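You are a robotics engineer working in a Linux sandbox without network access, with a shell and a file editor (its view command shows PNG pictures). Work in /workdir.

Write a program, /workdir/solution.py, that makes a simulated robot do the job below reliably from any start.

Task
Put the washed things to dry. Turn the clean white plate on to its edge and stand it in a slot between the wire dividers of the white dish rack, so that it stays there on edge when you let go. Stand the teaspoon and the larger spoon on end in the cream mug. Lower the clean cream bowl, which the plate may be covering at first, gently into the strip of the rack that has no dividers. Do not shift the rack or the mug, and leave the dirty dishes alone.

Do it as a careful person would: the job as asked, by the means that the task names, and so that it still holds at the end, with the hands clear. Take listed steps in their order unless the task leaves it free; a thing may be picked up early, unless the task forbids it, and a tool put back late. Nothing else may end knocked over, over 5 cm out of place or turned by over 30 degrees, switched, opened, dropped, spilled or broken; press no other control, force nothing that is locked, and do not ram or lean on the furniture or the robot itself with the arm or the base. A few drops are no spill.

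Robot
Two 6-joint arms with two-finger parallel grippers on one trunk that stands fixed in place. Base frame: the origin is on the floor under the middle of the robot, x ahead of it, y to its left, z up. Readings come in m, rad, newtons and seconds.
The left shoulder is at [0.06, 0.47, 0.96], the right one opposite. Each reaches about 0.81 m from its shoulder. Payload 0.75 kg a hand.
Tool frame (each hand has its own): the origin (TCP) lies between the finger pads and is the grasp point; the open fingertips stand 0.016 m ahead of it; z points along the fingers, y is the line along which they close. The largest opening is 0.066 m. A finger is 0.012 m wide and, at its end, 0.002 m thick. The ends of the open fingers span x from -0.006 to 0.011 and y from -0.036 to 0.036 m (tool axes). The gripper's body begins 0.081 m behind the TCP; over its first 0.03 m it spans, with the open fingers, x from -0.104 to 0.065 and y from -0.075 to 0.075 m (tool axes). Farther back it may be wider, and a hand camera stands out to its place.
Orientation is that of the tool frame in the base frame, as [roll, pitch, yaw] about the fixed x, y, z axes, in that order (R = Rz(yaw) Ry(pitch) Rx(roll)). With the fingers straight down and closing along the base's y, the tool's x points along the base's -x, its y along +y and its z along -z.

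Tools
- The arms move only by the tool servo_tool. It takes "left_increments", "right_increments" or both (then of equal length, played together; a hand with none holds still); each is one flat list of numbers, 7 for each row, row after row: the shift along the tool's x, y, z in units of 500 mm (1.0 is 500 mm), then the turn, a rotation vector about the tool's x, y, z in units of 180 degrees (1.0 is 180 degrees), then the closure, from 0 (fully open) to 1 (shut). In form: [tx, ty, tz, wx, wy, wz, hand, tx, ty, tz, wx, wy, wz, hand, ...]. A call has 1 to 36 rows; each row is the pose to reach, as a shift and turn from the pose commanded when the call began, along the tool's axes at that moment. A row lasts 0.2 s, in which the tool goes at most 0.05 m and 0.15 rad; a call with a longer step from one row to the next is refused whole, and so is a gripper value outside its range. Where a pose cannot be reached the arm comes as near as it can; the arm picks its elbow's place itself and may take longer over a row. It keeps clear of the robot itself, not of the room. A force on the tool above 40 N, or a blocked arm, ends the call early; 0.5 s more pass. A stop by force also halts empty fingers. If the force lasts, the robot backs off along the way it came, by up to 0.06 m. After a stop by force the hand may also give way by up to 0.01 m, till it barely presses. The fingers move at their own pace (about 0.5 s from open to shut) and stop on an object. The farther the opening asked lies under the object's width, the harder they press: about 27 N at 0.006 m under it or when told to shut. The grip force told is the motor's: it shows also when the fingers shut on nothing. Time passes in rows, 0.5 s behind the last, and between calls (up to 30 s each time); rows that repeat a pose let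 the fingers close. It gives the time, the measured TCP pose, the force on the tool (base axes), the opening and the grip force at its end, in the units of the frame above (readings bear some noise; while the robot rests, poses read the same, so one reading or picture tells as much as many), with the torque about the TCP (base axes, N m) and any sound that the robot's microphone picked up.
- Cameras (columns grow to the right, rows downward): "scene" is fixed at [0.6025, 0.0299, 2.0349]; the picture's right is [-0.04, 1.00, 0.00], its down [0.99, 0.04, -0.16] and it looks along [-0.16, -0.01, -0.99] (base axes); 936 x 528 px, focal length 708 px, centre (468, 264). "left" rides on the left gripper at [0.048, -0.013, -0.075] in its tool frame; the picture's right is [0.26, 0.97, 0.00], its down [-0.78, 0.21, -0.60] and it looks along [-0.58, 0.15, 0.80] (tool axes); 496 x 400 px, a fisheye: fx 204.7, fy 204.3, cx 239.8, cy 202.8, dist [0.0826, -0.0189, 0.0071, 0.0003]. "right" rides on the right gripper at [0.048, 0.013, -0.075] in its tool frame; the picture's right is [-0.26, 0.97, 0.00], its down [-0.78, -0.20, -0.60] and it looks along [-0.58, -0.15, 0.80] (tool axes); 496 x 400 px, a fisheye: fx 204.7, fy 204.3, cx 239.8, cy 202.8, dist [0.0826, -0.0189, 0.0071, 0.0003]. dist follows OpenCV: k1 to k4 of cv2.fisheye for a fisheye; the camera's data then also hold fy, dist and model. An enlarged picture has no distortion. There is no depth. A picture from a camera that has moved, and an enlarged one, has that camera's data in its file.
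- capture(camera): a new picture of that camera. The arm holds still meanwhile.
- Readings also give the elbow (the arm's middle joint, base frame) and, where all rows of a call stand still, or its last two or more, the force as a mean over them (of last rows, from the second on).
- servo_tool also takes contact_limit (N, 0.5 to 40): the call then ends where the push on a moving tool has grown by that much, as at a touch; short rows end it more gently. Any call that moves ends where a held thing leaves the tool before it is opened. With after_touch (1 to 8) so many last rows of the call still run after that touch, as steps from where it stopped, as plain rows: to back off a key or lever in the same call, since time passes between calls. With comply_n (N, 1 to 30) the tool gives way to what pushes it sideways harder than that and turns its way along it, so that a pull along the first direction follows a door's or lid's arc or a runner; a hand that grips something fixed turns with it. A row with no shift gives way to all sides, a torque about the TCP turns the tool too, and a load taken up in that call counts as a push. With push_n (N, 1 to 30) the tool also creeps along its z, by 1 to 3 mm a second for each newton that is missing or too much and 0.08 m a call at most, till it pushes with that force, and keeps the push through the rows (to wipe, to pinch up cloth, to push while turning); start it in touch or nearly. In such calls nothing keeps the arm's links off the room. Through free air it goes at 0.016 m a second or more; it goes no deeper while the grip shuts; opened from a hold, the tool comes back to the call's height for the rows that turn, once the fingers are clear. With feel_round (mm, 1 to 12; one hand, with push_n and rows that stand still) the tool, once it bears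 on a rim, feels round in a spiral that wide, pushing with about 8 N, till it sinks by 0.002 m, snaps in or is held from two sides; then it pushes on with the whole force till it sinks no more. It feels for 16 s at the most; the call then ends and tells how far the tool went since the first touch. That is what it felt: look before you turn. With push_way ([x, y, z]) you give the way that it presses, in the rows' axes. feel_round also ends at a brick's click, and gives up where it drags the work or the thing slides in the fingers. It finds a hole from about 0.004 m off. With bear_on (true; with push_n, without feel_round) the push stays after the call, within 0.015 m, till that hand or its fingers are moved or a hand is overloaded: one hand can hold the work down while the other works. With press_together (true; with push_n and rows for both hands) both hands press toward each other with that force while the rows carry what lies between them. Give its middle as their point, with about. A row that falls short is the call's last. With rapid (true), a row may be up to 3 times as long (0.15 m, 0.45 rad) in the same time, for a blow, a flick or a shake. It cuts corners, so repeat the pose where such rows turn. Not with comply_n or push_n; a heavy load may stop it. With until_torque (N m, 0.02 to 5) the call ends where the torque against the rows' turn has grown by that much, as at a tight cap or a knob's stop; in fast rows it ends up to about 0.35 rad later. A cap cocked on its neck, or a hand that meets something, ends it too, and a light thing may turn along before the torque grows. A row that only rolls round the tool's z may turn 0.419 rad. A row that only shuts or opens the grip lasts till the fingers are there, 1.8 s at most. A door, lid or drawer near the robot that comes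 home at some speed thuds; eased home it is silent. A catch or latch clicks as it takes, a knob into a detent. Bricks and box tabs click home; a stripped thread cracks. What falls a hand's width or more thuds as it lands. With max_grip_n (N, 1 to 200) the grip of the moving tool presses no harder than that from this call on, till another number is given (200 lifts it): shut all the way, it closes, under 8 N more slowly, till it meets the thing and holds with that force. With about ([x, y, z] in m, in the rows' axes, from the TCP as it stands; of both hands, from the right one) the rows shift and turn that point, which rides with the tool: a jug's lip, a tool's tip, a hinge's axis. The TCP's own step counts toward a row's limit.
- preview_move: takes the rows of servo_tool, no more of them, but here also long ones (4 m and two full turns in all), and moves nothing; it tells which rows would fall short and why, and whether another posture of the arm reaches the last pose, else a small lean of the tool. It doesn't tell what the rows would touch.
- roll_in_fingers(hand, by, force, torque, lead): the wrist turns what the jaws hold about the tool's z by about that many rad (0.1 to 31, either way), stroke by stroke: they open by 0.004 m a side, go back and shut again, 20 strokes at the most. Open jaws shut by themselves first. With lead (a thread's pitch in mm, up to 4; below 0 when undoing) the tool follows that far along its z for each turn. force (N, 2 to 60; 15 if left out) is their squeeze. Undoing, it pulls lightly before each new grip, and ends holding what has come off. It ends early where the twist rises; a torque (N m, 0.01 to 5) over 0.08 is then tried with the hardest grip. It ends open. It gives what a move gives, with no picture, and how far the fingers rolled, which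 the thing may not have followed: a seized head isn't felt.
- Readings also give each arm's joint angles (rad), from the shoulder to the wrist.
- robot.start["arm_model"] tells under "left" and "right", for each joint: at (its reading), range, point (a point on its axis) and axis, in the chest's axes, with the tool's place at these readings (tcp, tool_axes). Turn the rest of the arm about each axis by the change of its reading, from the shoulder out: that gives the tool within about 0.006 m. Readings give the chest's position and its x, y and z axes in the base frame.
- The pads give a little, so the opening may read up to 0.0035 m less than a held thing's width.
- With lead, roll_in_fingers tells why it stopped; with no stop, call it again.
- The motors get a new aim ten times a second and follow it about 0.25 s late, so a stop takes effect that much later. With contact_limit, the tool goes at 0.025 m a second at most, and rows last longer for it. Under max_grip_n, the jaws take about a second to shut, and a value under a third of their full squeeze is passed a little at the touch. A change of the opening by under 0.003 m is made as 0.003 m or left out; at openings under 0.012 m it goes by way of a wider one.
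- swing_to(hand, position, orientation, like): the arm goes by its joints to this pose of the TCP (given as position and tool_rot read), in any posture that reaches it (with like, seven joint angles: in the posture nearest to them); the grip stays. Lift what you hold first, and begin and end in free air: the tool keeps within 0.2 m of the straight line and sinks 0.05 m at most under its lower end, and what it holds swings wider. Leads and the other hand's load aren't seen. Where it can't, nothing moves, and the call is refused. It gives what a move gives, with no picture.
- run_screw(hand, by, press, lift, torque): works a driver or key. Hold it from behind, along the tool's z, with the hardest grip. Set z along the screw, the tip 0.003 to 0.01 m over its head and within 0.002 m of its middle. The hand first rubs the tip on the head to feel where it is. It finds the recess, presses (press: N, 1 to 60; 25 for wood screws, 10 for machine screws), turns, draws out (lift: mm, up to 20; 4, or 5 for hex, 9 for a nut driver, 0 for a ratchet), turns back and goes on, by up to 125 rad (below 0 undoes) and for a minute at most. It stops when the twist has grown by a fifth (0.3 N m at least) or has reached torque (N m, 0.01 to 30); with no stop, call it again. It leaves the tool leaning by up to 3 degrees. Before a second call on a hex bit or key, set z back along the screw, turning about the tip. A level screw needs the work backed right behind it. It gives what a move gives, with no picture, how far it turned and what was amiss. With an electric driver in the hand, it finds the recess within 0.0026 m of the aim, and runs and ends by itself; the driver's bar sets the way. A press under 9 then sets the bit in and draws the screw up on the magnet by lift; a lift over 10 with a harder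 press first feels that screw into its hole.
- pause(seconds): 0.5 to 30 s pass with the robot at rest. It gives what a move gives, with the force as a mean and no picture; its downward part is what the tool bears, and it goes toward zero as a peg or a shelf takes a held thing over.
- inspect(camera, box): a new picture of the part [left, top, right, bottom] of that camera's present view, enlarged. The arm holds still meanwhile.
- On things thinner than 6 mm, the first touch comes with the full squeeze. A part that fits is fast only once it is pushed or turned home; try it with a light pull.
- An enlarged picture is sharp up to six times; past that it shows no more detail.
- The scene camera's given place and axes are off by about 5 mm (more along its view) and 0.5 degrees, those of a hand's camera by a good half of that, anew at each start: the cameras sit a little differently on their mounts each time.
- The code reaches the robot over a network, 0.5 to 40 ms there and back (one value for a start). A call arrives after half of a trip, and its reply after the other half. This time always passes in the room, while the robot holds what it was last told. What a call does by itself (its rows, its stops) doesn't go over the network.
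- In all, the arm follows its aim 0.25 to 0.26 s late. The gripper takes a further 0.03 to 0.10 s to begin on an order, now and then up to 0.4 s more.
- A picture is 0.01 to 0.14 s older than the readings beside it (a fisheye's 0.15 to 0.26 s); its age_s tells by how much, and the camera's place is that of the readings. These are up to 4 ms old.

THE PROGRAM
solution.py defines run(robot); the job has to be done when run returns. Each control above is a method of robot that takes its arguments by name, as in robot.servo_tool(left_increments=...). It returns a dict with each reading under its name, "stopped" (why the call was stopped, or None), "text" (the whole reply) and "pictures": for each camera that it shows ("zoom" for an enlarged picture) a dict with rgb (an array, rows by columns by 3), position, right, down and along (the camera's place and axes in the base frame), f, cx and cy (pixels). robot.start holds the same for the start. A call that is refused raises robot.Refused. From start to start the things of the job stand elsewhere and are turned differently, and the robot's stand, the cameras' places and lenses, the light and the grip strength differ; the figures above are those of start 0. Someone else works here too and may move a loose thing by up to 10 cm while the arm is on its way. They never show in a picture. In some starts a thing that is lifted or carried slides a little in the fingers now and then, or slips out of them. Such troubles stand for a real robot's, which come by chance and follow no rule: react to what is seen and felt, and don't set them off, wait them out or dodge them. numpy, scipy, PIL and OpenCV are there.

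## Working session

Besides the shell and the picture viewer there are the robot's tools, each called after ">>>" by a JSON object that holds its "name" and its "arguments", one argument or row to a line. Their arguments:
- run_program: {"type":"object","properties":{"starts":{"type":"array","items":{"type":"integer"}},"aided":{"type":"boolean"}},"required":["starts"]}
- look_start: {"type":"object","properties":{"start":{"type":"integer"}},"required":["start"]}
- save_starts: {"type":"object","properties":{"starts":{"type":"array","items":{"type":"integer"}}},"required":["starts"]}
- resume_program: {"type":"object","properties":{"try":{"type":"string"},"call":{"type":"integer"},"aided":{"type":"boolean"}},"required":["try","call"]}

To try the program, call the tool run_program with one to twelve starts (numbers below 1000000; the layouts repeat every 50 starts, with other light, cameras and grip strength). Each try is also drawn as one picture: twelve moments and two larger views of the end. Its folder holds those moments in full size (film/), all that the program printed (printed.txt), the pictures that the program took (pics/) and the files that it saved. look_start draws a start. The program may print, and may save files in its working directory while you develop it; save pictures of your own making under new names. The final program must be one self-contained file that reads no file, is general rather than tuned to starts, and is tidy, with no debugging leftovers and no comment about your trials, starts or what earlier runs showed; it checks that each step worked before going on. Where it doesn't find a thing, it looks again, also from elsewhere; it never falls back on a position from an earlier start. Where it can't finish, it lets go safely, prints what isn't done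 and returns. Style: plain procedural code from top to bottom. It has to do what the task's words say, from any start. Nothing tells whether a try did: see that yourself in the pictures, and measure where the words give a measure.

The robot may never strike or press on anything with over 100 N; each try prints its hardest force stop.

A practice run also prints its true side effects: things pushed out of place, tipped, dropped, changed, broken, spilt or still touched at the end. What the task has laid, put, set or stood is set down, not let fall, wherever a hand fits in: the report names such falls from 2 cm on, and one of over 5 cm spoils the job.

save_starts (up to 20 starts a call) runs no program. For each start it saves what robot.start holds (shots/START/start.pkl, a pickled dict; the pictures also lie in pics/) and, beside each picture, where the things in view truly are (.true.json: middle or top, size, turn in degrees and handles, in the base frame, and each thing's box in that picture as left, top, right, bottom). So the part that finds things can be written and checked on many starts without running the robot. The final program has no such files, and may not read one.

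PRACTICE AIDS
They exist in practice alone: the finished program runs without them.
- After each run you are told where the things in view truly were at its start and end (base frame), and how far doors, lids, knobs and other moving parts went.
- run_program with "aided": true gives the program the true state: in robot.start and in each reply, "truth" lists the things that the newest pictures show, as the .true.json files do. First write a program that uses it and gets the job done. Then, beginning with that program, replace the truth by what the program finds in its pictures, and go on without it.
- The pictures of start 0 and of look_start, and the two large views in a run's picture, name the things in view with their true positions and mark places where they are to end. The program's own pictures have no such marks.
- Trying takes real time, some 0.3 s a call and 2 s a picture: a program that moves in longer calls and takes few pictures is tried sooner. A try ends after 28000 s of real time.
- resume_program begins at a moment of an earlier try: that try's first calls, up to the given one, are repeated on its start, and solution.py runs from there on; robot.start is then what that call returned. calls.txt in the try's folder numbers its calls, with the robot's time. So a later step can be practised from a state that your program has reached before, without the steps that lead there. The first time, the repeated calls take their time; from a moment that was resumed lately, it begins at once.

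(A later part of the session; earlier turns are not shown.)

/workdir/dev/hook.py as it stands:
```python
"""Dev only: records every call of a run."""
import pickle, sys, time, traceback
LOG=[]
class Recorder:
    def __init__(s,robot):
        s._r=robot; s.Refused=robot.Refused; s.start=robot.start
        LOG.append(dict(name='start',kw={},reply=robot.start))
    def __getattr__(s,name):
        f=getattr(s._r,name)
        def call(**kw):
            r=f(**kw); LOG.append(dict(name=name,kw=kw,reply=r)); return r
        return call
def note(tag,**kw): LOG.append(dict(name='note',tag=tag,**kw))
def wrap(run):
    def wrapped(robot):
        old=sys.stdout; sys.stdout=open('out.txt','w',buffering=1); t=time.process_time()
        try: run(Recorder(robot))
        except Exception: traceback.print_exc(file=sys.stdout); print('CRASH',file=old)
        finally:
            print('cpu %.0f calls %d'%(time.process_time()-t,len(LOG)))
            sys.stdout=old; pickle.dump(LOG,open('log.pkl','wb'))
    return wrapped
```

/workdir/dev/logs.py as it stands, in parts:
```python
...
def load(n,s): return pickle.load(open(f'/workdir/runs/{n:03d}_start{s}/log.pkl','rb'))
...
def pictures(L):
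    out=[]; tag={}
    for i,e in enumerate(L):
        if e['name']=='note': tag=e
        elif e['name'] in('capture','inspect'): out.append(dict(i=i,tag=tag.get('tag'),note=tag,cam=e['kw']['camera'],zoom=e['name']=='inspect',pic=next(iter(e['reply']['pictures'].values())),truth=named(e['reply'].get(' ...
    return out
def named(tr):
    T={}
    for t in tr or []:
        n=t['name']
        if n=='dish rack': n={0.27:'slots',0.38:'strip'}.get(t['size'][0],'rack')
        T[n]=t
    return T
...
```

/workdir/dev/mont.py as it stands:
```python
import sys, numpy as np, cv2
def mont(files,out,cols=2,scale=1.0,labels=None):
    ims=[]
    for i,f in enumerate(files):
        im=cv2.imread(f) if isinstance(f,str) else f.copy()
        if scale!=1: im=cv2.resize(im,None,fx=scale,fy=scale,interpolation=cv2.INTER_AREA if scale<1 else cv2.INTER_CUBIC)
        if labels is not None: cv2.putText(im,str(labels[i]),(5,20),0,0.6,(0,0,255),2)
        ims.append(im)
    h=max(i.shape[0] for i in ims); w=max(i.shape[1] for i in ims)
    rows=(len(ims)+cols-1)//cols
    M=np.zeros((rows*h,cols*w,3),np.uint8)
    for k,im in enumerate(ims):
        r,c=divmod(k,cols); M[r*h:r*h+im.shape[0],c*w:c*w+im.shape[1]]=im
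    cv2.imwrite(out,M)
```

```bash
cd /workdir && cat src/5_job.py dev/diag.py dev/build.py
```

```text
# ---------------------------------------------------------------------------------- the job

def helper_of(world, arm):
    return world.arms[arm is world.arms[0]]


def pinches(arm):
    return arm.opening == 0 and 0.0015 < arm.width < 0.016


def shortfall(arm, goal):
    return goal[:3, 3] - true_pose(arm)[:3, 3]


def pick(world, arm, name, may_detour):
    """Takes a thing and lifts it. Gives the spot on which it has to be laid first, if any."""
    for _ in range(3):
        (choice, spot), expected = plan_grip(world, arm, name, may_detour), world.things[name]
        arm.opening = WIDEST
        travel(world, arm, way_to_grip(name, expected, choice)[0])
        view = glance(world, arm)
        if name in SPOON_SCALE:
            sight(world, view, "mug")
        if not sight(world, view, name):
            raise Trouble(f"the {name} is not where it was")
        if length(difference(world.things[name], expected)[:3]) < 0.012:
            break
    way = way_to_grip(name, world.things[name], choice)
    arm.retreat = way[0]
    set_grip(arm, OPENING[name])
    settle(arm, way[1])
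    slide(arm, way[2] @ shift(z=-0.012), 0.01)
    slide(arm, shift(z=-0.008 * (name in SPOON_SCALE)) @ way[2], 0.006)
    if length(shortfall(arm, way[2])) > 0.014:
        raise Trouble(f"the hand was held up on its way to the {name}")
    set_grip(arm, 0)
    if not pinches(arm):
        raise Trouble(f"the fingers did not get the {name}")
    arm.holds, arm.grip, arm.retreat = name, np.linalg.inv(grip_on(name, choice)), way[4]
    slide(arm, way[3], 0.01)
    slide(arm, way[4])
    arm.retreat = None
    return spot


def watch(world, helper, centre):
    """Brings the free hand's camera to bear on a point, from its own side."""
    look_over(world, helper, centre, 0.42, (0.3, -helper.outward))
    glance(world, helper)


def line_up(world, arm, name):
    """Brings the held thing over its place, checks how it hangs, and gives the way down."""
    helper = helper_of(world, arm)
    if name in SPOON_SCALE:
        if "mug" in world.things:
            look_over(world, arm, world.things["mug"][:3, 3] + [0, 0, 0.095], 0.26, (0.5, 0))
        if "mug" not in world.things or not sight(world, glance(world, arm), "mug"):
            find(world, arm, "mug")
    for _ in range(3):
        choice, cost = choose(partial(rest_cost, world, arm, name, arm.grip), REST_RANGE[name])
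        if cost > 0.1:
            raise Trouble(f"there is no room to put the {name} in")
        way = way_to_rest(world, name, choice)
        travel(world, arm, way[0] @ np.linalg.inv(arm.grip))
        settle(arm, way[0] @ np.linalg.inv(arm.grip))
        watch(world, helper, way[0][:3, 3])
        if not glance(world, arm).shows_rack and name not in SPOON_SCALE:
            stand_by(world, helper)
            stand_by(world, arm)
            find_rack(world)
            raise Trouble("the rack was not seen in its place")
        centre = (true_pose(arm) @ arm.grip)[:3, 3]
        measure_grip(arm, [close_up(arm, centre, 0.1), close_up(helper, centre, 0.14)])
        if rest_cost(world, arm, name, arm.grip, choice) < cost + 0.006:
            break
        stand_by(world, helper)
    return way


def let_go(world, arm):
    """Opens the fingers round what has been set down, and draws them back."""
    name, hand = arm.holds, true_pose(arm)
    arm.holds, arm.retreat, world.things[name] = None, hand @ shift(z=-0.07), hand @ arm.grip
    set_grip(arm, OPENING[name])
    slide(arm, arm.retreat, 0.012)
    arm.retreat = None


def put(world, arm, name):
    """Sets the held thing down in its place."""
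    tools = line_up(world, arm, name) @ np.linalg.inv(arm.grip)
    arm.retreat = tools[0]
    settle(arm, tools[0])
    slide(arm, tools[1], 0.01)
    if length(shortfall(arm, tools[1])) > 0.016:
        raise Trouble(f"the {name} did not go in")
    slide(arm, shift(z=0.015) @ tools[2], 0.008)
    slide(arm, shift(z=-0.006) @ tools[2], 0.004)
    if length(shortfall(arm, tools[2])) > 0.018:
        raise Trouble(f"the {name} did not go right down")
    if not pinches(arm):
        raise Trouble(f"the {name} has left the fingers")
    let_go(world, arm)


def is_in_place(world, arm, name):
    """Looks at a thing that has been set down, with both hands' cameras."""
    helper, expected = helper_of(world, arm), world.things[name]
    centre = expected[:3, 3] if name in HEIGHTS else world.things["mug"][:3, 3] + [0, 0, 0.1]
    look_over(world, arm, centre, 0.33, (0.3, -0.5 * arm.outward))
    watch(world, helper, centre)
    glance(world, arm)
    views = [close_up(camera, centre, 0.12) for camera in (arm, helper)]
    if name in SPOON_SCALE:
        return stands_in_mug(world, views, name)
    pose, score = fit(partial(likeness, views, OUTLINES[name], 2),
                      lambda step: shift(*step[:3]) @ expected @ turn(X, step[3]) @ turn(Y, step[4]),
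                      [0.03, 0.03, 0.02, 0.4, 0.4], 30000, 100)
    if score < 0.2:
        return False
    world.things[name] = pose
    inside = np.linalg.inv(world.things["rack"]) @ pose
    across, along, height = inside[:3, 3]
    if name == "plate":
        return abs(inside[Y, Z]) > 0.9 and height < 0.14 and DIVIDERS[0] - 0.01 < along < DIVIDERS[-1] + 0.01
    return inside[Z, Z] > 0.9 and height < 0.11 and across < -0.05


def stands_in_mug(world, views, name):
    """Tells if the views show a spoon's handle leaning on the mug's rim, and notes its pose."""
    mug = world.things["mug"]
    for view in views:
        view.pose = mug @ np.linalg.inv(refine(view, "mug", mug, 0.018)[0]) @ view.pose

    def leaning(step):
        spin, skew, lean, roll, rise = step
        on_rim = mug @ turn(Z, spin) @ shift(0.031, 0, 0.095) @ turn(Z, skew)
        return on_rim @ shift(-0.087 * np.tan(0.5 + lean), 0, rise - 0.085) @ on_end(name, 0.5 + lean, roll)

    handle = OUTLINES[name][0]
    pose, score = fit(partial(likeness, views, [handle[handle[:, 0, X] < -0.01]], 2), leaning,
                      [4, 0.6, 0.25, 2.5, 0.012], 40000, 100)
    if score > 0.25:
        world.things[name] = pose
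    return score > 0.25


def back_off(world, arm, name):
    """After trouble, takes the hand back out. A thing that isn't held has to be found anew."""
    if not (arm.holds and pinches(arm)):
        arm.holds = None
        world.things.pop(name, None)
        set_grip(arm, OPENING[name])
    if arm.retreat is not None:
        goal, arm.retreat = arm.retreat, None
        slide(arm, goal, 0.012)


def set_down(world, arm, spot):
    """Lays the held thing on a spot of the counter, or back where it was taken from."""
    tool = spot @ np.linalg.inv(arm.grip)
    travel(world, arm, shift(z=0.07) @ tool)
    arm.retreat = shift(z=0.07) @ tool
    settle(arm, shift(z=0.02) @ tool)
    slide(arm, shift(z=-0.004) @ tool, 0.005)
    let_go(world, arm)


def attempt(step, *arguments):
    """Runs a step and gives what it gives, or None after trouble."""
    try:
        return step(*arguments)
    except Trouble as trouble:
        print("Trouble:", trouble)
        return None


def move_to_place(world, arm, name):
    """One go at a thing, from wherever the last one ended. Tells if the thing is in its place."""
    stand_by(world, helper_of(world, arm))
    if not arm.holds:
        if name not in world.things:
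            find(world, arm, name)
        spot = pick(world, arm, name, True)
        if spot is not None:
            set_down(world, arm, spot)
            pick(world, arm, name, False)
    put(world, arm, name)
    return is_in_place(world, arm, name)


def put_to_dry(world, arm, name):
    for _ in range(6):
        if attempt(move_to_place, world, arm, name):
            world.placed.append(name)
            return
        attempt(back_off, world, arm, name)
    for _ in range(2):
        if arm.holds:
            attempt(set_down, world, arm, world.things[name])


def make_arm(robot, side, outward):
    arm = SimpleNamespace(robot=robot, side=side, outward=outward, shoulder=np.array([0.06, 0.47 * outward, 0.96]),
                          error=NO_ERROR, opening=WIDEST, holds=None, grip=None, retreat=None)
    take_reading(arm, robot.start)
    arm.aim, arm.mount = arm.read, calibrate_mount(arm, robot.start["pictures"][side])
    return arm


def get_bearings(world):
    find_rack(world)
    world.middle = np.r_[world.things["rack"][:2, 3], COUNTER]
    for arm in world.arms:
        orient(world, arm)
    return True


def run(robot):
    left, right = make_arm(robot, "left", 1), make_arm(robot, "right", -1)
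    world = SimpleNamespace(robot=robot, arms=[left, right], things={}, placed=[], survey=[],
                            middle=np.array([0.42, 0, COUNTER]), left_limit=0.58)
    steps = [(left, "plate"), (right, "teaspoon"), (right, "spoon"), (left, "bowl")]
    if any(attempt(get_bearings, world) for _ in range(2)):
        for arm, name in steps:
            put_to_dry(world, arm, name)
    for arm in world.arms:
        attempt(stand_by, world, arm)
    undone = [name for _, name in steps if name not in world.placed]
    print("Not put to dry: " + ", ".join(undone) if undone else "All four things are put to dry.")


# ---- dev wrapper
import sys; sys.path.insert(0,'/workdir/dev')
import hook, logs
np.set_printoptions(suppress=True,linewidth=200)
W=[]; NM={'plate':'side plate','bowl':'cereal bowl'}
def _chain(n=3):
    f=sys._getframe(2); out=[]
    while f and len(out)<n:
        k=f.f_code.co_name
        if k not in('g','attempt','<listcomp>','<genexpr>','<lambda>') and k[0]!='_': out.append(k)
        f=f.f_back
    return '<'.join(out)
def _wrap(name,after=None,before=None):
    f=globals()[name]
    def g(*a,**k):
        b=before(*a) if before else None; r=f(*a,**k)
        if after: after(r,b,*a)
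        return r
    globals()[name]=g
def _t(): return '%d'%(len(hook.LOG))
def _pic(arm):
    hook.note(_chain(4).split('<',0)[0],read=arm.read,hand=true_pose(arm),error=arm.error.copy(),mount=arm.mount,holds=arm.holds,grip=arm.grip,things=dict(W[0].things)); return hook.LOG[-1]
def _truth(name):
    for e in hook.LOG[::-1][:12]:
        t=logs.named(e.get('reply',{}).get('truth')).get(NM.get(name,name))
        if t: return t
def _fix():
    for e in hook.LOG[::-1]:
        s=logs.named(e.get('reply',{}).get('truth')).get('strip')
        if s:
            r=W[0].things['rack']; return shift(*s['top'][:2],.9)@turn(Z,(s['yaw']+90)*DEG)@shift(.083)@np.linalg.inv(shift(*r[:2,3],.9)@turn(Z,np.arctan2(r[1,0],r[0,0])))
def _err(name,P):
    t=_truth(name); F=_fix()
    if not t or F is None or 'centre' not in t: return ''
    c=(F@P@{'plate':shift(z=-.01),'bowl':shift(z=-.034),'spoon':shift(z=.009),'teaspoon':shift(z=.007),'mug':shift(.019,0,.0475)}[name])[:3,3]
    return 'err %s'%((c-t['centre'])*1000).round().astype(int)
SC=[0]
_wrap('fit',lambda r,b,*a:SC.__setitem__(0,r[1]))
_wrap('find_rack',lambda r,b,w:print(_t(),'rack %.2f'%SC[0],w.things['rack'][:3,3].round(3),(w.things['rack'][2,:2]/DEG).round(1)),lambda w:W.append(w))
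def _g(r,b,w,arm,*a):
    b['hand0']=b['hand']; b['hand']=true_pose(arm); d=difference(b['hand'],b['hand0']); b['score']=SC[0]
    print(_t(),'  glance',arm.side[0],b['tag'].split('<')[0],'%.2f'%SC[0],*(['%.0fmm %.1fdeg'%(length(d[:3])*1000,length(d[3:])/DEG)] if r.shows_rack else []))
_wrap('glance',_g,lambda w,arm,*a:_pic(arm))
_wrap('close_up',None,lambda arm,*a:_pic(arm))
_refine=refine; RF=[]
def refine(v,n,g,r):
    o=_refine(v,n,g,r); RF.append(o); return o
def _rec(r,b,w,views,name,mid):
    P=w.things.get(name); near=lambda p:P is not None and length(difference(p,P)[:2])<.02 and (name not in SPOON_SCALE or abs(difference(p,P)[5])<.3)
    print(_t(),' recognise',name,len(views),'best %.2f other %.2f'%(max([s for p,s in RF if near(p)]+[0]),max([s for p,s in RF if not near(p)]+[0])),*([P[:3,3].round(3),'tilt %.0f'%(np.arccos(min(1,P[2,2]))/DEG),_err(name,P)] if P is not None else ['NONE']))
_wrap('recognise',_rec,lambda *a:RF.clear())
_wrap('sight',lambda r,b,w,v,n:print(_t(),' sight',n,'%.2f'%RF[-1][1],r,(difference(w.things[n],b)[:3]*1000).round(),'%.0fdeg'%(length(difference(w.things[n],b)[3:])/DEG),_err(n,w.things[n])),lambda w,v,n:w.things[n])
_wrap('choose',lambda r,b,cost,*rg:print(_t(),'choose %.3f'%r[1],r[0].round(2)))
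def _m(r,b,arm,v):
    d=difference(arm.grip@np.linalg.inv(b),np.eye(4)); print(_t(),' grip',arm.holds,'%.2f'%SC[0],(d[:3]*1000).round(),(d[3:]/DEG).round(),_err(arm.holds,true_pose(arm)@arm.grip))
_wrap('measure_grip',_m,lambda arm,v:arm.grip)
_wrap('shortfall',lambda r,b,*a:print(_t(),' short',_chain(1),(r*1000).round(),'w',a[0].width))
def _p(r,b,w,arm,n):
    t=_truth(n) or {}; print(_t(),'IN PLACE' if r else 'NOT IN PLACE',n,'%.2f'%SC[0],_err(n,w.things[n]),'true',t.get('centre'),t.get('tilt'))
_wrap('is_in_place',_p)
_take=take_reading
def take_reading(arm,reply):
    _take(arm,reply)
    if arm.holds and hook.LOG[-1]['name']=='servo_tool': hook.LOG[-1]['held']=(arm.holds,true_pose(arm),arm.grip,_chain(3))
_main=run
def _run(robot):
    try: _main(robot)
    finally: hook.note('fix',fix=_fix())
run=hook.wrap(_run)
import sys,importlib.util
ORDER=['1_base','0_shapes','2_plan','2b_moves','3_see','4_find','5_job']
import os
def source(): return ''.join(open(f'/workdir/src/{n}.py').read() for n in ORDER if os.path.exists(f'/workdir/src/{n}.py'))
def module():
    open('/tmp/prog.py','w').write(source()); sp=importlib.util.spec_from_file_location('prog','/tmp/prog.py'); m=importlib.util.module_from_spec(sp); sp.loader.exec_module(m); return m
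if __name__=='__main__':
    open('/workdir/solution.py','w').write(source()+''.join(open(f'/workdir/dev/{n}.py').read() for n in sys.argv[1:]))
```

```bash
cd /workdir && python3 dev/build.py diag && python3 -c "import ast;ast.parse(open('solution.py').read())" && cat dev/hook.py dev/logs.py dev/show.py
```

```text
"""Dev only: records every call of a run."""
import pickle, sys, time, traceback
LOG=[]
class Recorder:
    def __init__(s,robot):
        s._r=robot; s.Refused=robot.Refused; s.start=robot.start
        LOG.append(dict(name='start',kw={},reply=robot.start))
    def __getattr__(s,name):
        f=getattr(s._r,name)
        def call(**kw):
            r=f(**kw); LOG.append(dict(name=name,kw=kw,reply=r)); return r
        return call
def note(tag,**kw): LOG.append(dict(name='note',tag=tag,**kw))
def wrap(run):
    def wrapped(robot):
        old=sys.stdout; sys.stdout=open('out.txt','w',buffering=1); t=time.process_time()
        try: run(Recorder(robot))
        except Exception: traceback.print_exc(file=sys.stdout); print('CRASH',file=old)
        finally:
            print('cpu %.0f calls %d'%(time.process_time()-t,len(LOG)))
            sys.stdout=old; pickle.dump(LOG,open('log.pkl','wb'))
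    return wrapped
import pickle,glob,numpy as np,cv2,sys
sys.path.insert(0,'/workdir/dev'); sys.path.insert(0,'/workdir')
from mont import mont
np.set_printoptions(suppress=True,linewidth=200,precision=4)
def load(n,s): return pickle.load(open(f'/workdir/runs/{n:03d}_start{s}/log.pkl','rb'))
def starts(n): return sorted(int(d.split('start')[-1]) for d in glob.glob(f'/workdir/runs/{n:03d}_start*'))
def pictures(L):
    out=[]; tag={}
    for i,e in enumerate(L):
        if e['name']=='note': tag=e
        elif e['name'] in('capture','inspect'): out.append(dict(i=i,tag=tag.get('tag'),note=tag,cam=e['kw']['camera'],zoom=e['name']=='inspect',pic=next(iter(e['reply']['pictures'].values())),truth=named(e['reply'].get('truth'))))
    return out
def named(tr):
    T={}
    for t in tr or []:
        n=t['name']
        if n=='dish rack': n={0.27:'slots',0.38:'strip'}.get(t['size'][0],'rack')
        T[n]=t
    return T
def alltruth(L):
    T={}
    for e in L[::-1]:
        if 'reply' in e: T.update(named(e['reply'].get('truth')))
    return T
"""show.py run start [tag substrings...]: the logged pictures with believed outlines"""
import sys; sys.path.insert(0,'/workdir/dev')
from t_hand import *
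def views(L):
    for p in pictures(L):
        n=p['note']
        if p['cam']=='scene' or 'mount' not in n: continue
        p['view']=make_view(p['pic'],n['hand']@n['mount']); yield p
if __name__=='__main__':
    ims=[];lab=[]
    for s in sys.argv[2].split(','):
      L=load(int(sys.argv[1]),int(s))
      for p in views(L):
        if not any(t in p['tag'] for t in sys.argv[3:] if t[0]!='-'): continue
        n=p['note']; v=p['view']; im=v.picture['rgb'][:,:,::-1].copy(); th=dict(n['things'])
        if n.get('holds'): th[n['holds']]=n['hand']@n['grip']
        if 'held' in n: th[p['tag'].split()[-1]]=n['held']
        if '-raw' not in sys.argv:
          for k,pose in th.items():
            if k!='rack': draw(v,OUTLINES[k],pose,im,1)
        ims.append(im); lab.append(s+' '+p['tag']+' '+str(n.get('holds') or ''))
    mont(ims,'/workdir/view/a.png',min(4,len(ims)),.85 if len(ims)>3 else 1,lab)
```

>>> {"name": "run_program", "arguments": {
  "starts": [4],
  "aided": true
}}

```text
start 4: the program ran to its end; ended at 742 s after 397 calls; force stops 7, the hardest at 53 N; side effects: none; picture: runs/017_start4/film.png
truly, at the start (base frame, m): side plate middle [0.46, 0.43, 0.972], turned -90.0 degrees; dish rack top [0.448, 0.09, 0.924], turned -90.0 degrees; teaspoon middle [0.339, -0.353, 0.907], turned -4.0 degrees; drying mug top [0.509, -0.291, 0.907], turned -175.0 degrees; spoon middle [0.309, -0.295, 0.909], turned -180.0 degrees; cereal bowl middle [0.46, 0.43, 0.934], turned -90.0 degrees; dish rack top [0.317, 0.05, 0.924], turned -90.0 degrees; dish rack middle [0.4, 0.05, 0.963], turned -90.0 degrees; mug middle [0.491, -0.293, 0.947], turned -175.0 degrees; dish cloth middle [0.39, -0.697, 0.904], its own corners [[0.253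, -0.58, 0.903], [0.267, -0.831, 0.904], [0.526, -0.817, 0.905], [0.509, -0.561, 0.903]], 100% lying open; front ring knob middle [0.613, -0.309, 0.913], turned to 0.0 degrees (shut 0.0, open 270.0)
truly, at the end (base frame, m): side plate middle [0.441, 0.162, 1.02], turned -7.0 degrees; dish rack top [0.448, 0.085, 0.924], turned -90.0 degrees; teaspoon middle [0.348, -0.417, 0.907], turned -1.0 degrees; drying mug top [0.509, -0.291, 0.907], turned -175.0 degrees; spoon middle [0.504, -0.265, 0.983], turned -84.0 degrees; cereal bowl middle [0.331, -0.066, 0.967], turned 137.0 degrees; dish rack top [0.317, 0.046, 0.924], turned -90.0 degrees; spray bottle trigger middle [0.364, 0.711, 1.125], turned to -0.0 degrees (shut 0.0, open 20.0); spray bottle middle [0.4, 0.705, 1.035], turned -10.0 degrees; mug middle [0.491, -0.293, 0.947], turned -175.0 degrees; front ring knob middle [0.613, -0.309, 0.913], turned to 0.0 degrees (shut 0.0, open 270.0)
truly, parts that move: front ring knob turns from 0 (shut) to 270 (open) degrees: 0 at the start, 0 to 0 on the way, 0 at the end; dishwasher program dial turns from 0 (shut) to 240 (open) degrees: 0 at the start, 0 to 0 on the way, 0 at the end; spray bottle trigger turns from 0 (shut) to 20 (open) degrees: -0 at the start, -0 to -0 on the way, -0 at the end; back ring knob turns from 0 (shut) to 270 (open) degrees: 0 at the start, 0 to 0 on the way, 0 at the end; kitchen scale tare button slides from 0 (shut) to 2 (open) mm: -0 at the start, -0 to -0 on the way, -0 at the end; top drawer slides from 0 (shut) to 475 (open) mm: 0 at the start, 0 to 0 on the way, 0 at the end; kettle switch turns from 0 (shut) to 14 (open) degrees: 0 at the start, 0 to 0 on the way, 0 at the end; second drawer slides from 0 (shut) to 475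 (open) mm: 0 at the start, 0 to 0 on the way, 0 at the end
```

```bash
cd /workdir && cat runs/017_start4/out.txt | grep -v "glance" | cut -c1-150 | head -150
```

```text
2 rack 0.45 [0.404 0.046 0.9  ] [0. 0.]
30  recognise plate 3 best 0.76 other 0.50 [0.466 0.426 0.98 ] tilt 0 err [ 1  0 -2]
30  recognise bowl 3 best 0.00 other 0.37 NONE
30 choose 0.002 [ 0.13  0.31  0.03  0.   -0.98  7.23  1.13  0.    0.   -0.9 ]
35  sight plate 0.73 True [ 6. -2.  2.] 0deg err [ 7 -2 -1]
40  short pick [ 0. -0.  0.] w 0.036
43 choose 0.001 [ 7.29  1.12  0.    0.   -0.34]
58  grip plate 0.38 [-0.  0. -2.] [ 2.  4. -0.] err [-2 -3 -3]
60  short put [  4.   2. -27.] w 0.004
Trouble: the plate did not go in
63 choose 0.000 [ 6.95  1.12  0.    0.   -0.74]
76  grip plate 0.30 [-0. -0. -5.] [ 1. -1. -0.] err [-2 -2 -1]
80  short put [  5.   3. -28.] w 0.0044
Trouble: the plate did not go in
83 choose 0.000 [ 6.99  1.12  0.    0.   -0.24]
96  grip plate 0.31 [-0. -0. -1.] [-0. -3. -0.] err [ 0 -3 -3]
99  short put [  2.   2. -25.] w 0.0039
Trouble: the plate did not go in
102 choose 0.000 [ 7.29  1.08  0.    0.   -0.72]
114  grip plate 0.31 [ -0.   0. -10.] [-3.  3.  0.] err [-6  4  1]
116  short put [ 0. -1. -0.] w 0.0037
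118  short put [ 1. -1. -3.] w 0.0037
130 IN PLACE plate 0.34 err [-1  4  0] true [0.441, 0.162, 1.02] 81
148  recognise mug 3 best 0.75 other 0.45 [ 0.512 -0.292  0.904] tilt 0 err [-2  0  4]
148  recognise spoon 3 best 0.50 other 0.44 [ 0.318 -0.29   0.9  ] tilt 0 err [5 5 0]
148  recognise teaspoon 3 best 0.49 other 0.48 [ 0.348 -0.352  0.9  ] tilt 0 err [6 1 0]
148 choose 0.001 [-0.03 -0.    0.17 -0.   -0.88  0.18  1.87  0.    0.    1.  ]
151  sight mug 0.57 True [4. 3. 1.] 0deg err [2 3 5]
151  sight teaspoon 0.50 True [-1. -0.  0.] 0deg err [5 1 0]
Trouble: the right arm stopped in row 5 (right hand): the force on the tool passed its limit at 50 N (the readings are from after the stop); the comma
176  recognise mug 3 best 0.75 other 0.35 [ 0.512 -0.291  0.904] tilt 0 err [-1  1  5]
176  recognise spoon 3 best 0.50 other 0.36 [ 0.318 -0.293  0.9  ] tilt 0 err [5 3 0]
176  recognise teaspoon 3 best 0.62 other 0.48 [ 0.356 -0.415  0.9  ] tilt 0 err [5 2 0]
176 choose 0.002 [-0.03 -0.    0.17 -0.   -0.83  0.18  1.85  0.01  0.   -0.72]
180  sight mug 0.23 False [0. 0. 0.] 0deg err [-1  1  5]
180  sight teaspoon 0.55 True [-2. -1.  0.] 1deg err [3 1 0]
Trouble: the right arm stopped in row 5 (right hand): the force on the tool passed its limit at 49 N (the readings are from after the stop); the comma
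206  recognise mug 3 best 0.73 other 0.43 [ 0.511 -0.291  0.904] tilt 0 err [-2  0  4]
206  recognise spoon 3 best 0.50 other 0.35 [ 0.314 -0.294  0.9  ] tilt 0 err [1 1 0]
206  recognise teaspoon 3 best 0.60 other 0.46 [ 0.359 -0.416  0.9  ] tilt 0 err [8 2 0]
206 choose 0.002 [-0.03 -0.    0.16 -0.   -0.3   0.18  1.83 -0.01  0.    0.52]
210  sight mug 0.27 False [0. 0. 0.] 0deg err [-2  0  4]
210  sight teaspoon 0.55 True [-5. -0.  0.] 0deg err [3 1 0]
Trouble: the right arm stopped in row 5 (right hand): the force on the tool passed its limit at 48 N (the readings are from after the stop); the comma
236  recognise mug 3 best 0.72 other 0.42 [ 0.514 -0.286  0.9  ] tilt 0 err [0 6 0]
236  recognise spoon 3 best 0.52 other 0.34 [ 0.316 -0.294  0.9  ] tilt 0 err [3 1 0]
236  recognise teaspoon 3 best 0.61 other 0.48 [ 0.358 -0.415  0.9  ] tilt 0 err [6 2 0]
236 choose 0.002 [-0.03 -0.    0.17 -0.   -0.99  0.17  1.87  0.    0.    0.91]
240  sight mug 0.18 False [0. 0. 0.] 0deg err [0 6 0]
240  sight teaspoon 0.59 True [-2. -1.  0.] 2deg err [5 2 0]
Trouble: the right arm stopped in row 5 (right hand): the force on the tool passed its limit at 48 N (the readings are from after the stop); the comma
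266  recognise mug 3 best 0.75 other 0.42 [ 0.512 -0.291  0.904] tilt 0 err [-1  0  4]
266  recognise spoon 3 best 0.49 other 0.40 [ 0.323 -0.297  0.9  ] tilt 0 err [10 -2  0]
266  recognise teaspoon 3 best 0.61 other 0.47 [ 0.359 -0.415  0.9  ] tilt 0 err [8 2 0]
266 choose 0.002 [-0.03  0.    0.17 -0.   -0.36  0.17  1.86 -0.01  0.   -0.45]
270  sight mug 0.26 False [0. 0. 0.] 0deg err [-1  0  4]
270  sight teaspoon 0.56 True [-3. -1.  0.] 0deg err [4 2 0]
Trouble: the right arm stopped in row 5 (right hand): the force on the tool passed its limit at 52 N (the readings are from after the stop); the comma
296  recognise mug 3 best 0.76 other 0.41 [ 0.512 -0.289  0.903] tilt 0 err [-2  2  4]
296  recognise spoon 3 best 0.50 other 0.39 [ 0.315 -0.295  0.9  ] tilt 0 err [2 1 0]
296  recognise teaspoon 3 best 0.59 other 0.46 [ 0.357 -0.415  0.9  ] tilt 0 err [6 2 0]
296 choose 0.001 [-0.03  0.    0.16  0.   -0.22  0.18  1.88  0.    0.    0.27]
300  sight mug 0.20 False [0. 0. 0.] 0deg err [-2  2  4]
300  sight teaspoon 0.56 True [-2. -0.  0.] 1deg err [3 2 0]
Trouble: the right arm stopped in row 5 (right hand): the force on the tool passed its limit at 48 N (the readings are from after the stop); the comma
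308 choose 0.001 [-0.03 -0.   -0.07 -0.   -0.92  0.41  2.24  0.87  0.    0.98]
312  sight mug 0.00 False [0. 0. 0.] 0deg err [-2  2  4]
312  sight spoon 0.34 True [10.  1.  0.] 0deg err [12  1  0]
317  short pick [-1.  0. -0.] w 0.0284
Trouble: the right arm stopped in row 1 (right hand): the force on the tool passed its limit at 53 N (the readings are from after the stop); the comma
340  recognise mug 3 best 0.73 other 0.44 [ 0.513 -0.291  0.904] tilt 0 err [-1  0  4]
340  recognise spoon 3 best 0.50 other 0.41 [ 0.321 -0.296  0.9  ] tilt 0 err [6 3 0]
340  recognise teaspoon 3 best 0.58 other 0.47 [ 0.354 -0.412  0.9  ] tilt 0 err [3 6 0]
340 choose 0.002 [-0.02  0.05 -0.01 -0.   -0.05  0.42  2.65  0.57  0.    0.57]
344  sight mug 0.00 False [0. 0. 0.] 0deg err [-1  0  4]
344  sight spoon 0.33 True [ 3. -0.  0.] 1deg err [9 3 0]
349  short pick [-1. -2. -4.] w 0.0253
357  sight mug 0.43 True [3. 4. 2.] 0deg err [2 4 6]
357 choose 0.001 [0.42 2.23 0.58 0.   0.94]
372  grip spoon 0.43 [-12.   1.   4.] [ 1. -1. -4.] err [ 8  2 -6]
375  short put [  7.  -2. -15.] w 0.0092
Trouble: the spoon did not go in
383  sight mug 0.43 True [-0. -1.  2.] 0deg err [2 3 8]
383 choose 0.001 [ 0.42  2.25  0.55  0.   -0.91]
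398  grip spoon 0.40 [ 9. -1.  9.] [  0. -18.   2.] err [3 0 2]
401 choose 0.000 [0.42 1.68 0.05 0.   0.99]
414  grip spoon 0.44 [-7.  0. -3.] [-1. 20.  1.] err [4 6 1]
418  short put [ 4. -2. -7.] w 0.0092
420  short put [-2.  2.  8.] w 0.0092
433 IN PLACE spoon 0.54 err [ 3 -5 -2] true [0.504, -0.265, 0.983] 55
452  recognise bowl 3 best 0.66 other 0.60 [0.464 0.43  0.965] tilt 0 err [-1  0 -3]
452 choose 0.001 [ 0.91  0.27 -0.02  0.   -0.23 -0.07 -2.29  0.    0.   -0.03]
455  sight bowl 0.51 True [-2. -2. -0.] 0deg err [-3 -2 -3]
459  short pick [-2.  0. -1.] w 0.0297
462 choose 0.001 [-0.07 -2.29  0.    0.    0.04]
475  grip bowl 0.46 [ 5.  2. -2.] [ 6. -1.  2.] err [ 1  2 -2]
476 choose 0.000 [-0.1  -2.41  0.    0.    0.53]
490  grip bowl 0.47 [-3.  1.  1.] [-0.  1. -1.] err [2 3 0]
495  short put [ 0.  3. 14.] w 0.0112
497  short put [ 2. -0. -4.] w 0.0111
510 IN PLACE bowl 0.62 err [ 0  4 -2] true [0.331, -0.066, 0.967] 19
Not put to dry: teaspoon
cpu 113 calls 515
```

View /workdir/runs/017_start4/film.png

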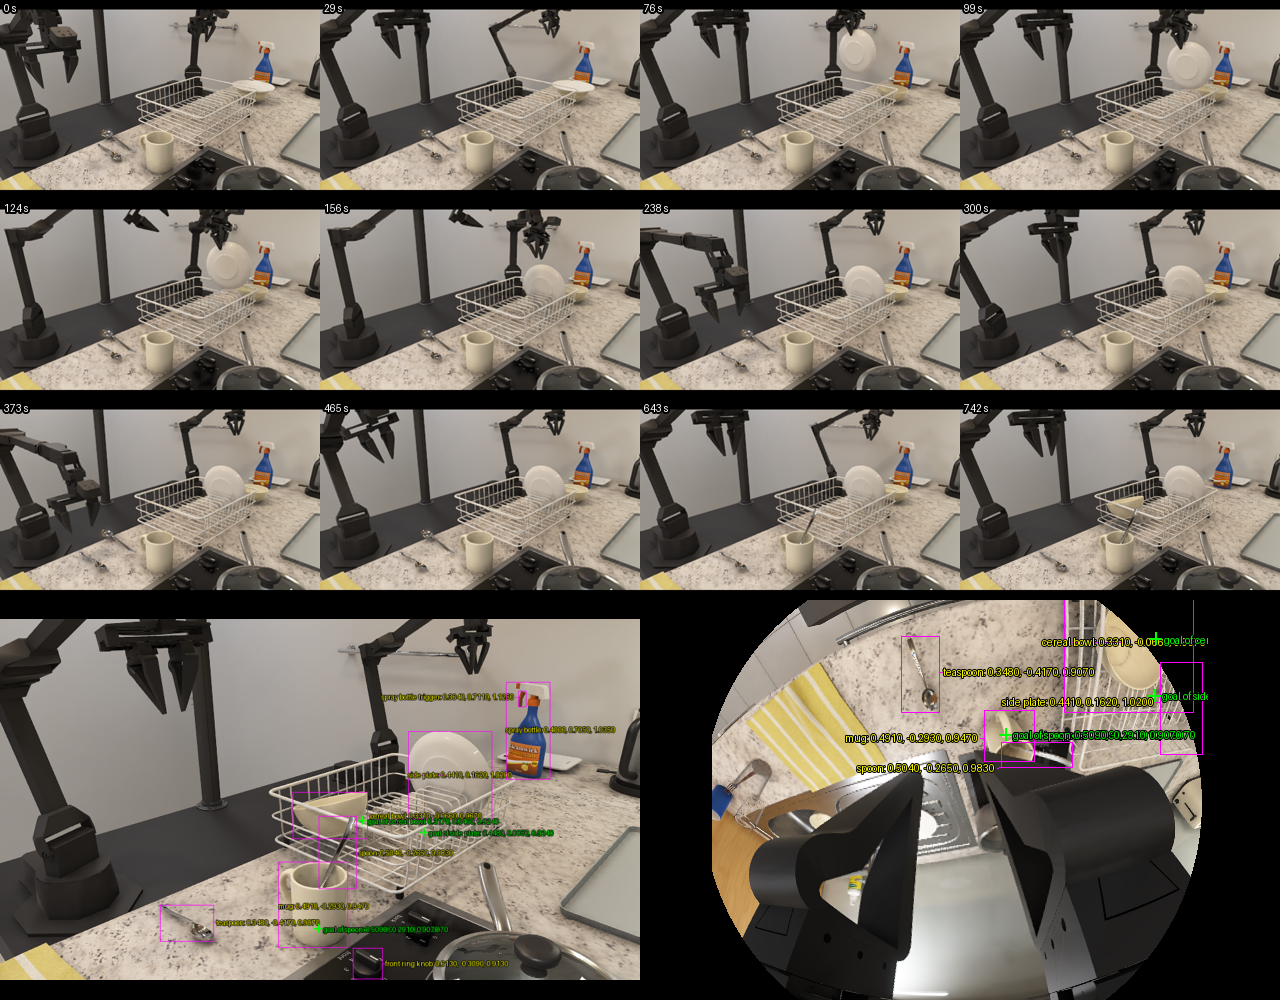

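```bash
cd /workdir && cat > dev/calls.py <<'EOF'
"""calls.py run start from to: the servo calls in that range of log entries"""
import sys; sys.path.insert(0,'/workdir/dev')
from logs import *
L=load(int(sys.argv[1]),int(sys.argv[2]))
for i in range(int(sys.argv[3]),int(sys.argv[4])+1):
    e=L[i]
    if e['name']!='servo_tool': continue
    k=list(e['kw'])[0]; s=k.split('_')[0]; rows=np.array(e['kw'][k]).reshape(-1,7); r=e['reply']
    print(i,s[0],'n',len(rows),'d',(rows[-1,:3]*500).round().astype(int),(rows[-1,3:6]*180).round().astype(int),'g%.2f'%rows[-1,6],'pos',(np.array(r[s+'_position'])*1000).round().astype(int),'F',np.array(r[s+'_wrist_force']).round().astype(int),'w%.4f'%r[s+'_gripper_width'],'bend%.2f'%r[s+'_joint angles'][3],(r['stopped'] or '')[:70])
EOF
python3 dev/calls.py 17 4 43 62; python3 dev/calls.py 17 4 114 120; echo; python3 dev/calls.py 17 4 148 160;  python3 dev/calls.py 17 4 180 188; python3 dev/calls.py 17 4 312 320;python3 dev/calls.py 17 4 344 351
```

```text
43 l n 18 d [ 20 -35  25] [ 15  30 -23] g1.00 pos [ 373  421 1029] F [-7  9 -6] w0.0039 bend2.32 
44 l n 18 d [ -48   30 -122] [ 24   9 -33] g1.00 pos [ 335  349 1135] F [ -4   7 -13] w0.0039 bend1.77 
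45 l n 18 d [ -67  -90 -124] [ 31   3 -13] g1.00 pos [ 326  227 1248] F [-10   8 -17] w0.0039 bend1.16 
46 l n 7 d [-55 -29  85] [ 0 -2 -4] g1.00 pos [ 403  172 1201] F [-14  11 -17] w0.0039 bend1.07 
47 l n 2 d [-5 -4 -1] [ 0 -1  0] g1.00 pos [ 407  169 1205] F [-13  12 -18] w0.0039 bend1.05 
48 r n 18 d [-42 261 -72] [-43 -13  16] g0.00 pos [ 342 -112 1300] F [ -8 -11 -14] w0.0660 bend1.01 
49 r n 3 d [15 28  5] [-5  1  3] g0.00 pos [ 330  -82 1312] F [ -8 -12 -15] w0.0660 bend0.98 
58 l n 3 d [-5 -2  3] [-3 -3  1] g1.00 pos [ 414  167 1206] F [-13  13 -18] w0.0039 bend1.03 
59 l n 6 d [19 16 37] [0 0 0] g1.00 pos [ 409  168 1189] F [ 7 -8 30] w0.0040 bend1.24 
60 l n 3 d [-10  -6 -11] [-3  3  0] g1.00 pos [ 414  165 1189] F [-11   7  -8] w0.0040 bend1.07 
61 r n 18 d [ -73 -231 -133] [ 44   9 -17] g0.00 pos [ 347 -341 1227] F [12  8 11] w0.0660 bend1.24 
62 r n 3 d [ 13 -25   0] [ 3  3 -1] g0.00 pos [ 334 -369 1222] F [10  6 12] w0.0660 bend1.28 
114 l n 3 d [0 0 8] [ 4 -3  0] g1.00 pos [ 416  159 1192] F [ 16 -16  12] w0.0037 bend1.11 
115 l n 6 d [17 20 35] [0 0 0] g1.00 pos [ 418  165 1148] F [ 15 -15   8] w0.0037 bend1.34 
116 l n 5 d [13 14 23] [0 0 0] g1.00 pos [ 416  169 1118] F [ 14 -15   5] w0.0037 bend1.48 
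117 l n 7 d [ 8  7 18] [0 0 0] g1.00 pos [ 417  170 1107] F [ 11 -11   8] w0.0037 bend1.55 
118 l n 3 d [0 0 0] [0 0 0] g0.45 pos [ 417  170 1106] F [ 11 -10   6] w0.0359 bend1.55 
119 l n 7 d [ -3  -2 -70] [0 0 0] g0.45 pos [ 388  195 1161] F [  3   0 -10] w0.0357 bend1.48 
120 l n 17 d [-76  74 -97] [  6   8 -11] g0.45 pos [ 411  310 1263] F [-15   2 -17] w0.0357 bend1.04 

148 r n 18 d [128 -43 200] [2 7 3] g0.00 pos [ 300 -351 1009] F [9 8 5] w0.0660 bend2.12 
151 r n 3 d [0 0 0] [0 0 0] g0.67 pos [ 300 -351 1008] F [10  6  4] w0.0224 bend2.12 
152 r n 5 d [ 0 -2 67] [-1  0  1] g0.67 pos [ 310 -355  949] F [0 1 7] w0.0224 bend2.27 
153 r n 2 d [1 1 7] [1 1 0] g0.67 pos [ 310 -355  942] F [-2 -1  6] w0.0224 bend2.28 
154 r n 3 d [ 0  1 18] [0 0 0] g0.67 pos [ 313 -354  926] F [0 0 7] w0.0224 bend2.30 
155 r n 5 d [ 1  0 21] [0 0 0] g0.67 pos [ 315 -353  917] F [-6 -2  0] w0.0226 bend2.32 stopped in row 5 (right hand): the force on the tool passed its limit 
156 r n 3 d [0 0 0] [0 0 0] g0.67 pos [ 316 -353  918] F [1 0 4] w0.0224 bend2.32 
157 r n 9 d [  1  -1 -95] [ 0  1 -1] g0.67 pos [ 296 -355 1003] F [ 2  0 -9] w0.0224 bend2.14 
158 l n 2 d [0 0 0] [0 0 0] g0.45 pos [ 327  465 1234] F [2 0 2] w0.0357 bend1.31 
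159 r n 17 d [   0   43 -228] [-1 -5 -4] g0.67 pos [ 263 -308 1236] F [ -6  -8 -16] w0.0224 bend1.27 
180 r n 3 d [0 0 0] [0 0 0] g0.67 pos [ 309 -416 1010] F [11  5  4] w0.0224 bend2.16 
181 r n 5 d [ 2 -3 67] [ 0  0 -1] g0.67 pos [ 318 -418  950] F [1 1 8] w0.0224 bend2.32 
182 r n 2 d [ 2 -1  6] [0 1 0] g0.67 pos [ 316 -420  944] F [1 2 6] w0.0224 bend2.32 
183 r n 3 d [ 0  1 18] [0 0 0] g0.67 pos [ 320 -420  927] F [1 1 8] w0.0224 bend2.35 
184 r n 5 d [ 2  1 21] [0 0 0] g0.67 pos [ 320 -420  917] F [-3 -1  7] w0.0226 bend2.38 stopped in row 5 (right hand): the force on the tool passed its limit 
185 r n 3 d [0 0 0] [0 0 0] g0.67 pos [ 320 -420  917] F [-3 -2  4] w0.0226 bend2.38 
186 r n 10 d [ -1   0 -97] [0 0 0] g0.67 pos [ 305 -422 1007] F [  3  -1 -10] w0.0224 bend2.18 
187 l n 2 d [0 0 0] [0 0 0] g0.45 pos [ 327  465 1234] F [-2  0 -5] w0.0357 bend1.31 
188 r n 18 d [ -11   98 -190] [ 1 -4 -1] g0.67 pos [ 286 -320 1200] F [ -6  -6 -13] w0.0224 bend1.42 
312 r n 3 d [0 0 0] [0 0 0] g0.59 pos [ 329 -300 1015] F [-9 -7 -6] w0.0269 bend1.90 
313 r n 5 d [10 -3 70] [0 0 1] g0.59 pos [ 346 -292  952] F [1 2 8] w0.0269 bend2.00 
314 r n 2 d [-2  5  6] [0 0 0] g0.59 pos [ 344 -298  944] F [1 2 6] w0.0269 bend2.02 
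315 r n 3 d [ 0 -1 16] [0 0 0] g0.59 pos [ 345 -299  927] F [1 2 7] w0.0269 bend2.06 
316 r n 5 d [ 0 -2 20] [0 0 0] g0.59 pos [ 347 -298  916] F [-6 -3 29] w0.0284 bend2.07 
317 r n 3 d [0 0 0] [0 0 0] g1.00 pos [ 348 -302  916] F [-2 -1 -2] w0.0199 bend2.08 stopped in row 1 (right hand): the force on the tool passed its limit 
318 r n 3 d [0 0 0] [0 0 0] g0.59 pos [ 348 -304  916] F [4 4 2] w0.0268 bend2.08 
319 r n 10 d [  -1   -5 -100] [ 1  0 -1] g0.59 pos [ 340 -300 1006] F [ 0  0 -9] w0.0269 bend1.87 
320 l n 2 d [0 0 0] [0 0 0] g0.45 pos [ 327  465 1234] F [-3 -1 -6] w0.0357 bend1.32 
344 r n 3 d [0 0 0] [0 0 0] g0.59 pos [ 342 -296 1004] F [12  8  3] w0.0269 bend1.82 
345 r n 5 d [ 0  1 63] [1 1 1] g0.59 pos [ 342 -300  952] F [-1  2  7] w0.0269 bend1.98 
346 r n 2 d [ 0  0 11] [-1 -1  0] g0.59 pos [ 342 -301  942] F [1 0 6] w0.0269 bend1.98 
347 r n 3 d [ 0 -1 19] [0 0 0] g0.59 pos [ 343 -301  922] F [0 2 6] w0.0269 bend2.02 
348 r n 5 d [-1  0 19] [0 0 0] g0.59 pos [ 343 -300  916] F [ 2  1 34] w0.0253 bend2.05 
349 r n 3 d [0 0 0] [0 0 0] g1.00 pos [ 343 -296  916] F [-2  3 27] w0.0093 bend2.05 
350 r n 5 d [ -1   7 -35] [-2 -1  0] g1.00 pos [ 337 -308  930] F [-3 -2 -5] w0.0092 bend1.99 
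351 r n 5 d [  4  -2 -66] [2 3 0] g1.00 pos [ 344 -304  990] F [  0   1 -10] w0.0092 bend1.87 
```

```bash
cd /workdir && cat dev/insert.py; grep glance runs/017_start4/out.txt | head -22; python3 - <<'EOF'
import sys; sys.path.insert(0,'dev')
from logs import *
L=load(17,4)
for i in range(55,60):
    e=L[i]
    if 'reply' in e: print(i,e['name'],named(e['reply'].get('truth')).get('side plate'))
EOF
```

```text
"""insert.py run name: true and believed pose of the held thing in the rack's frame during put"""
import sys; sys.path.insert(0,'/workdir/dev')
from show import *
NM={'plate':'side plate','bowl':'cereal bowl'}; n=sys.argv[2]
for s in (starts(int(sys.argv[1])) if len(sys.argv)<4 else eval(sys.argv[3])):
    L=load(int(sys.argv[1]),s); T=alltruth(L); tr=shift(*T['strip']['top'][:2],.9)@turn(Z,(T['strip']['yaw']+90)*DEG)@shift(.083); rack=None; on=0
    for i,e in enumerate(L):
        if 'things' in e: rack=e['things']['rack']; on=e['tag'].startswith('put') or on
        if 'held' in e and 'reply' in e and e['held'][0]==n and on:
            t=named(e['reply'].get('truth')).get(NM[n])
            if not t: continue
            P=np.linalg.inv(rack)@e['held'][1]@e['held'][2]@shift(z={'plate':-.01,'bowl':-.034}[n]); c=carry(np.linalg.inv(tr),np.array([t['centre']]))[0]
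            print(s,i,e['held'][3],'true',(c*1000).round(),t['tilt'],(t['yaw']-T['strip']['yaw'])%180-90,'bel',(P[:3,3]*1000).round(),'%.0f %.0f'%(np.degrees(np.arccos(abs(P[2,2]))),np.degrees(np.arctan2(P[1,2],P[0,2]))%180-90),'F',e['reply']['left_wrist_force'])
5   glance l orient 0.73 6mm 4.7deg
11   glance r orient 0.72 6mm 1.2deg
16   glance l find 0.60 3mm 0.4deg
22   glance l find 0.53 3mm 0.2deg
28   glance l find 0.53 3mm 0.5deg
35   glance l pick 0.41 12mm 0.8deg
52   glance r watch 0.68 6mm 1.0deg
54   glance l line_up 0.63 6mm 0.7deg
70   glance r watch 0.69 3mm 0.1deg
72   glance l line_up 0.58 2mm 0.3deg
90   glance r watch 0.68 3mm 0.4deg
92   glance l line_up 0.57 3mm 0.7deg
108   glance r watch 0.70 1mm 0.2deg
110   glance l line_up 0.59 1mm 0.5deg
124   glance r watch 0.62 5mm 0.2deg
126   glance l is_in_place 0.39
134   glance r find 0.58 6mm 1.2deg
140   glance r find 0.50 5mm 0.6deg
146   glance r find 0.62 11mm 0.7deg
151   glance r pick 0.08
162   glance r find 0.57 10mm 0.9deg
168   glance r find 0.48 5mm 0.9deg
55 inspect {'name': 'side plate', 'centre': [0.435, 0.17, 1.113], 'size': [0.2, 0.197, 0.02], 'yaw': 1.0, 'tilt': 89, 'foot_top_z': [0.981, 1.245]}
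57 inspect {'name': 'side plate', 'centre': [0.435, 0.17, 1.113], 'size': [0.2, 0.197, 0.02], 'yaw': 1.0, 'tilt': 89, 'foot_top_z': [0.981, 1.245]}
58 servo_tool {'name': 'side plate', 'centre': [0.446, 0.174, 1.114], 'size': [0.2, 0.197, 0.02], 'yaw': 1.0, 'tilt': 86, 'foot_top_z': [0.979, 1.25]}
59 servo_tool {'name': 'side plate', 'centre': [0.444, 0.174, 1.098], 'size': [0.2, 0.197, 0.02], 'yaw': 1.0, 'tilt': 88, 'foot_top_z': [0.962, 1.235]}
```

```bash
cd /workdir && cat dev/t_hand.py | head -30; python3 dev/show.py 17 4 "close_up<line_up" 2>&1 | tail -3; python3 - <<'EOF'
import sys; sys.path.insert(0,'/workdir/dev')
from logs import *
L=load(17,4)
print([ (p['i'],p['tag']) for p in pictures(L)][:30])
EOF
```

```text
import sys,time; sys.path.insert(0,'/workdir/dev')
from logs import *; import build; S=build.module(); globals().update({k:v for k,v in vars(S).items() if k[0]!='_'})
def draw(v,parts,pose,im=None,k=2,col=(0,0,255)):
    if im is None: im=cv2.resize(v.picture['rgb'][:,:,::-1].copy(),None,fx=k,fy=k,interpolation=cv2.INTER_CUBIC)
    for p in parts:
        u=pixels_of(v,carry(pose,p.mean(1)))
        for z in u: cv2.circle(im,(int((z.real+.5)*k*16-8),int((z.imag+.5)*k*16-8)),16,col,-1,cv2.LINE_AA,4)
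    return im
if __name__=='__main__':
  n=int(sys.argv[1]); ims=[]
  for s in starts(n):
    L=load(n,s); P=pictures(L); d=L[0]['reply']
    v=make_view(d['pictures']['scene']); z=make_view(P[0]['pic'])
    C=scan(z,'rack',.9,(.25,.7,-.35,.35),.004,np.arange(0,360,2)*DEG)
    R=[fit([z],OUTLINES['rack'],lambda x:nudge(c,x.T),[.02,.02,.02,.1,.1,.05],2,1500,80) for c in C]; rack,sc=max(R,key=lambda r:r[1])
    print(s,'scene',rack[:3,3],np.degrees(rack[2,:2]),np.round([r[1] for r in R],2))
    for h in('left','right'):
        arm=SimpleNamespace(side=h); take_reading(arm,d); m=calibrate_mount(arm,d['pictures'][h])
        for p in P:
            if p['cam']!=h or p['zoom']: continue
            rd=p['note']['read']; v=make_view(p['pic'],m); out=[]
            for rep in range(3):
                t=time.time()
                T,sc=fit([v],OUTLINES['rack'],lambda x:np.linalg.inv(nudge(rd,x.T))@rack,[.02]*3+[.12]*3,1.5,12000,80)
                e=difference(rack@np.linalg.inv(T),rd); print('  ',p['tag'],round(sc,2),(e[:3]*1000).round(1),np.degrees(e[3:]).round(1),'%.1f'%(time.time()-t),end='')
            print(); ims.append(draw(v,OUTLINES['rack'],T)[:480])
  mont(ims[:12],'/workdir/view/a.png',3,.65)
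  File "/workdir/dev/mont.py", line 9, in mont
    h=max(i.shape[0] for i in ims); w=max(i.shape[1] for i in ims)
ValueError: max() iterable argument is empty
[(1, None), (4, 'orient<get_bearings<run<wrapped'), (10, 'orient<get_bearings<run<wrapped'), (15, 'find<move_to_place<put_to_dry<run'), (17, 'find<move_to_place<put_to_dry<run'), (21, 'find<move_to_place<put_to_dry<run'), (23, 'find<move_to_place<put_to_dry<run'), (27, 'find<move_to_place<put_to_dry<run'), (29, 'find<move_to_place<put_to_dry<run'), (34, 'pick<move_to_place<put_to_dry<run'), (51, 'watch<line_up<put<move_to_place'), (53, 'line_up<put<move_to_place<put_to_dry'), (55, 'line_up<put<move_to_place<put_to_dry'), (57, 'line_up<put<move_to_place<put_to_dry'), (69, 'watch<line_up<put<move_to_place'), (71, 'line_up<put<move_to_place<put_to_dry'), (73, 'line_up<put<move_to_place<put_to_dry'), (75, 'line_up<put<move_to_place<put_to_dry'), (89, 'watch<line_up<put<move_to_place'), (91, 'line_up<put<move_to_place<put_to_dry'), (93, 'line_up<put<move_to_place<put_to_dry'), (95, 'line_up<put<move_to_place<put_to_dry'), (107, 'watch<line_up<put<move_to_place'), (109, 'line_up<put<move_to_place<put_to_dry'), (111, 'line_up<put<move_to_place<put_to_dry'), (113, 'line_up<put<move_to_place<put_to_dry'), (123, 'watch<is_in_place<move_to_place<put_to_dry'), (125, 'is_in_place<move_to_place<put_to_dry<run'), (127, 'is_in_place<move_to_place<put_to_dry<run'), (129, 'is_in_place<move_to_place<put_to_dry<run')]
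```

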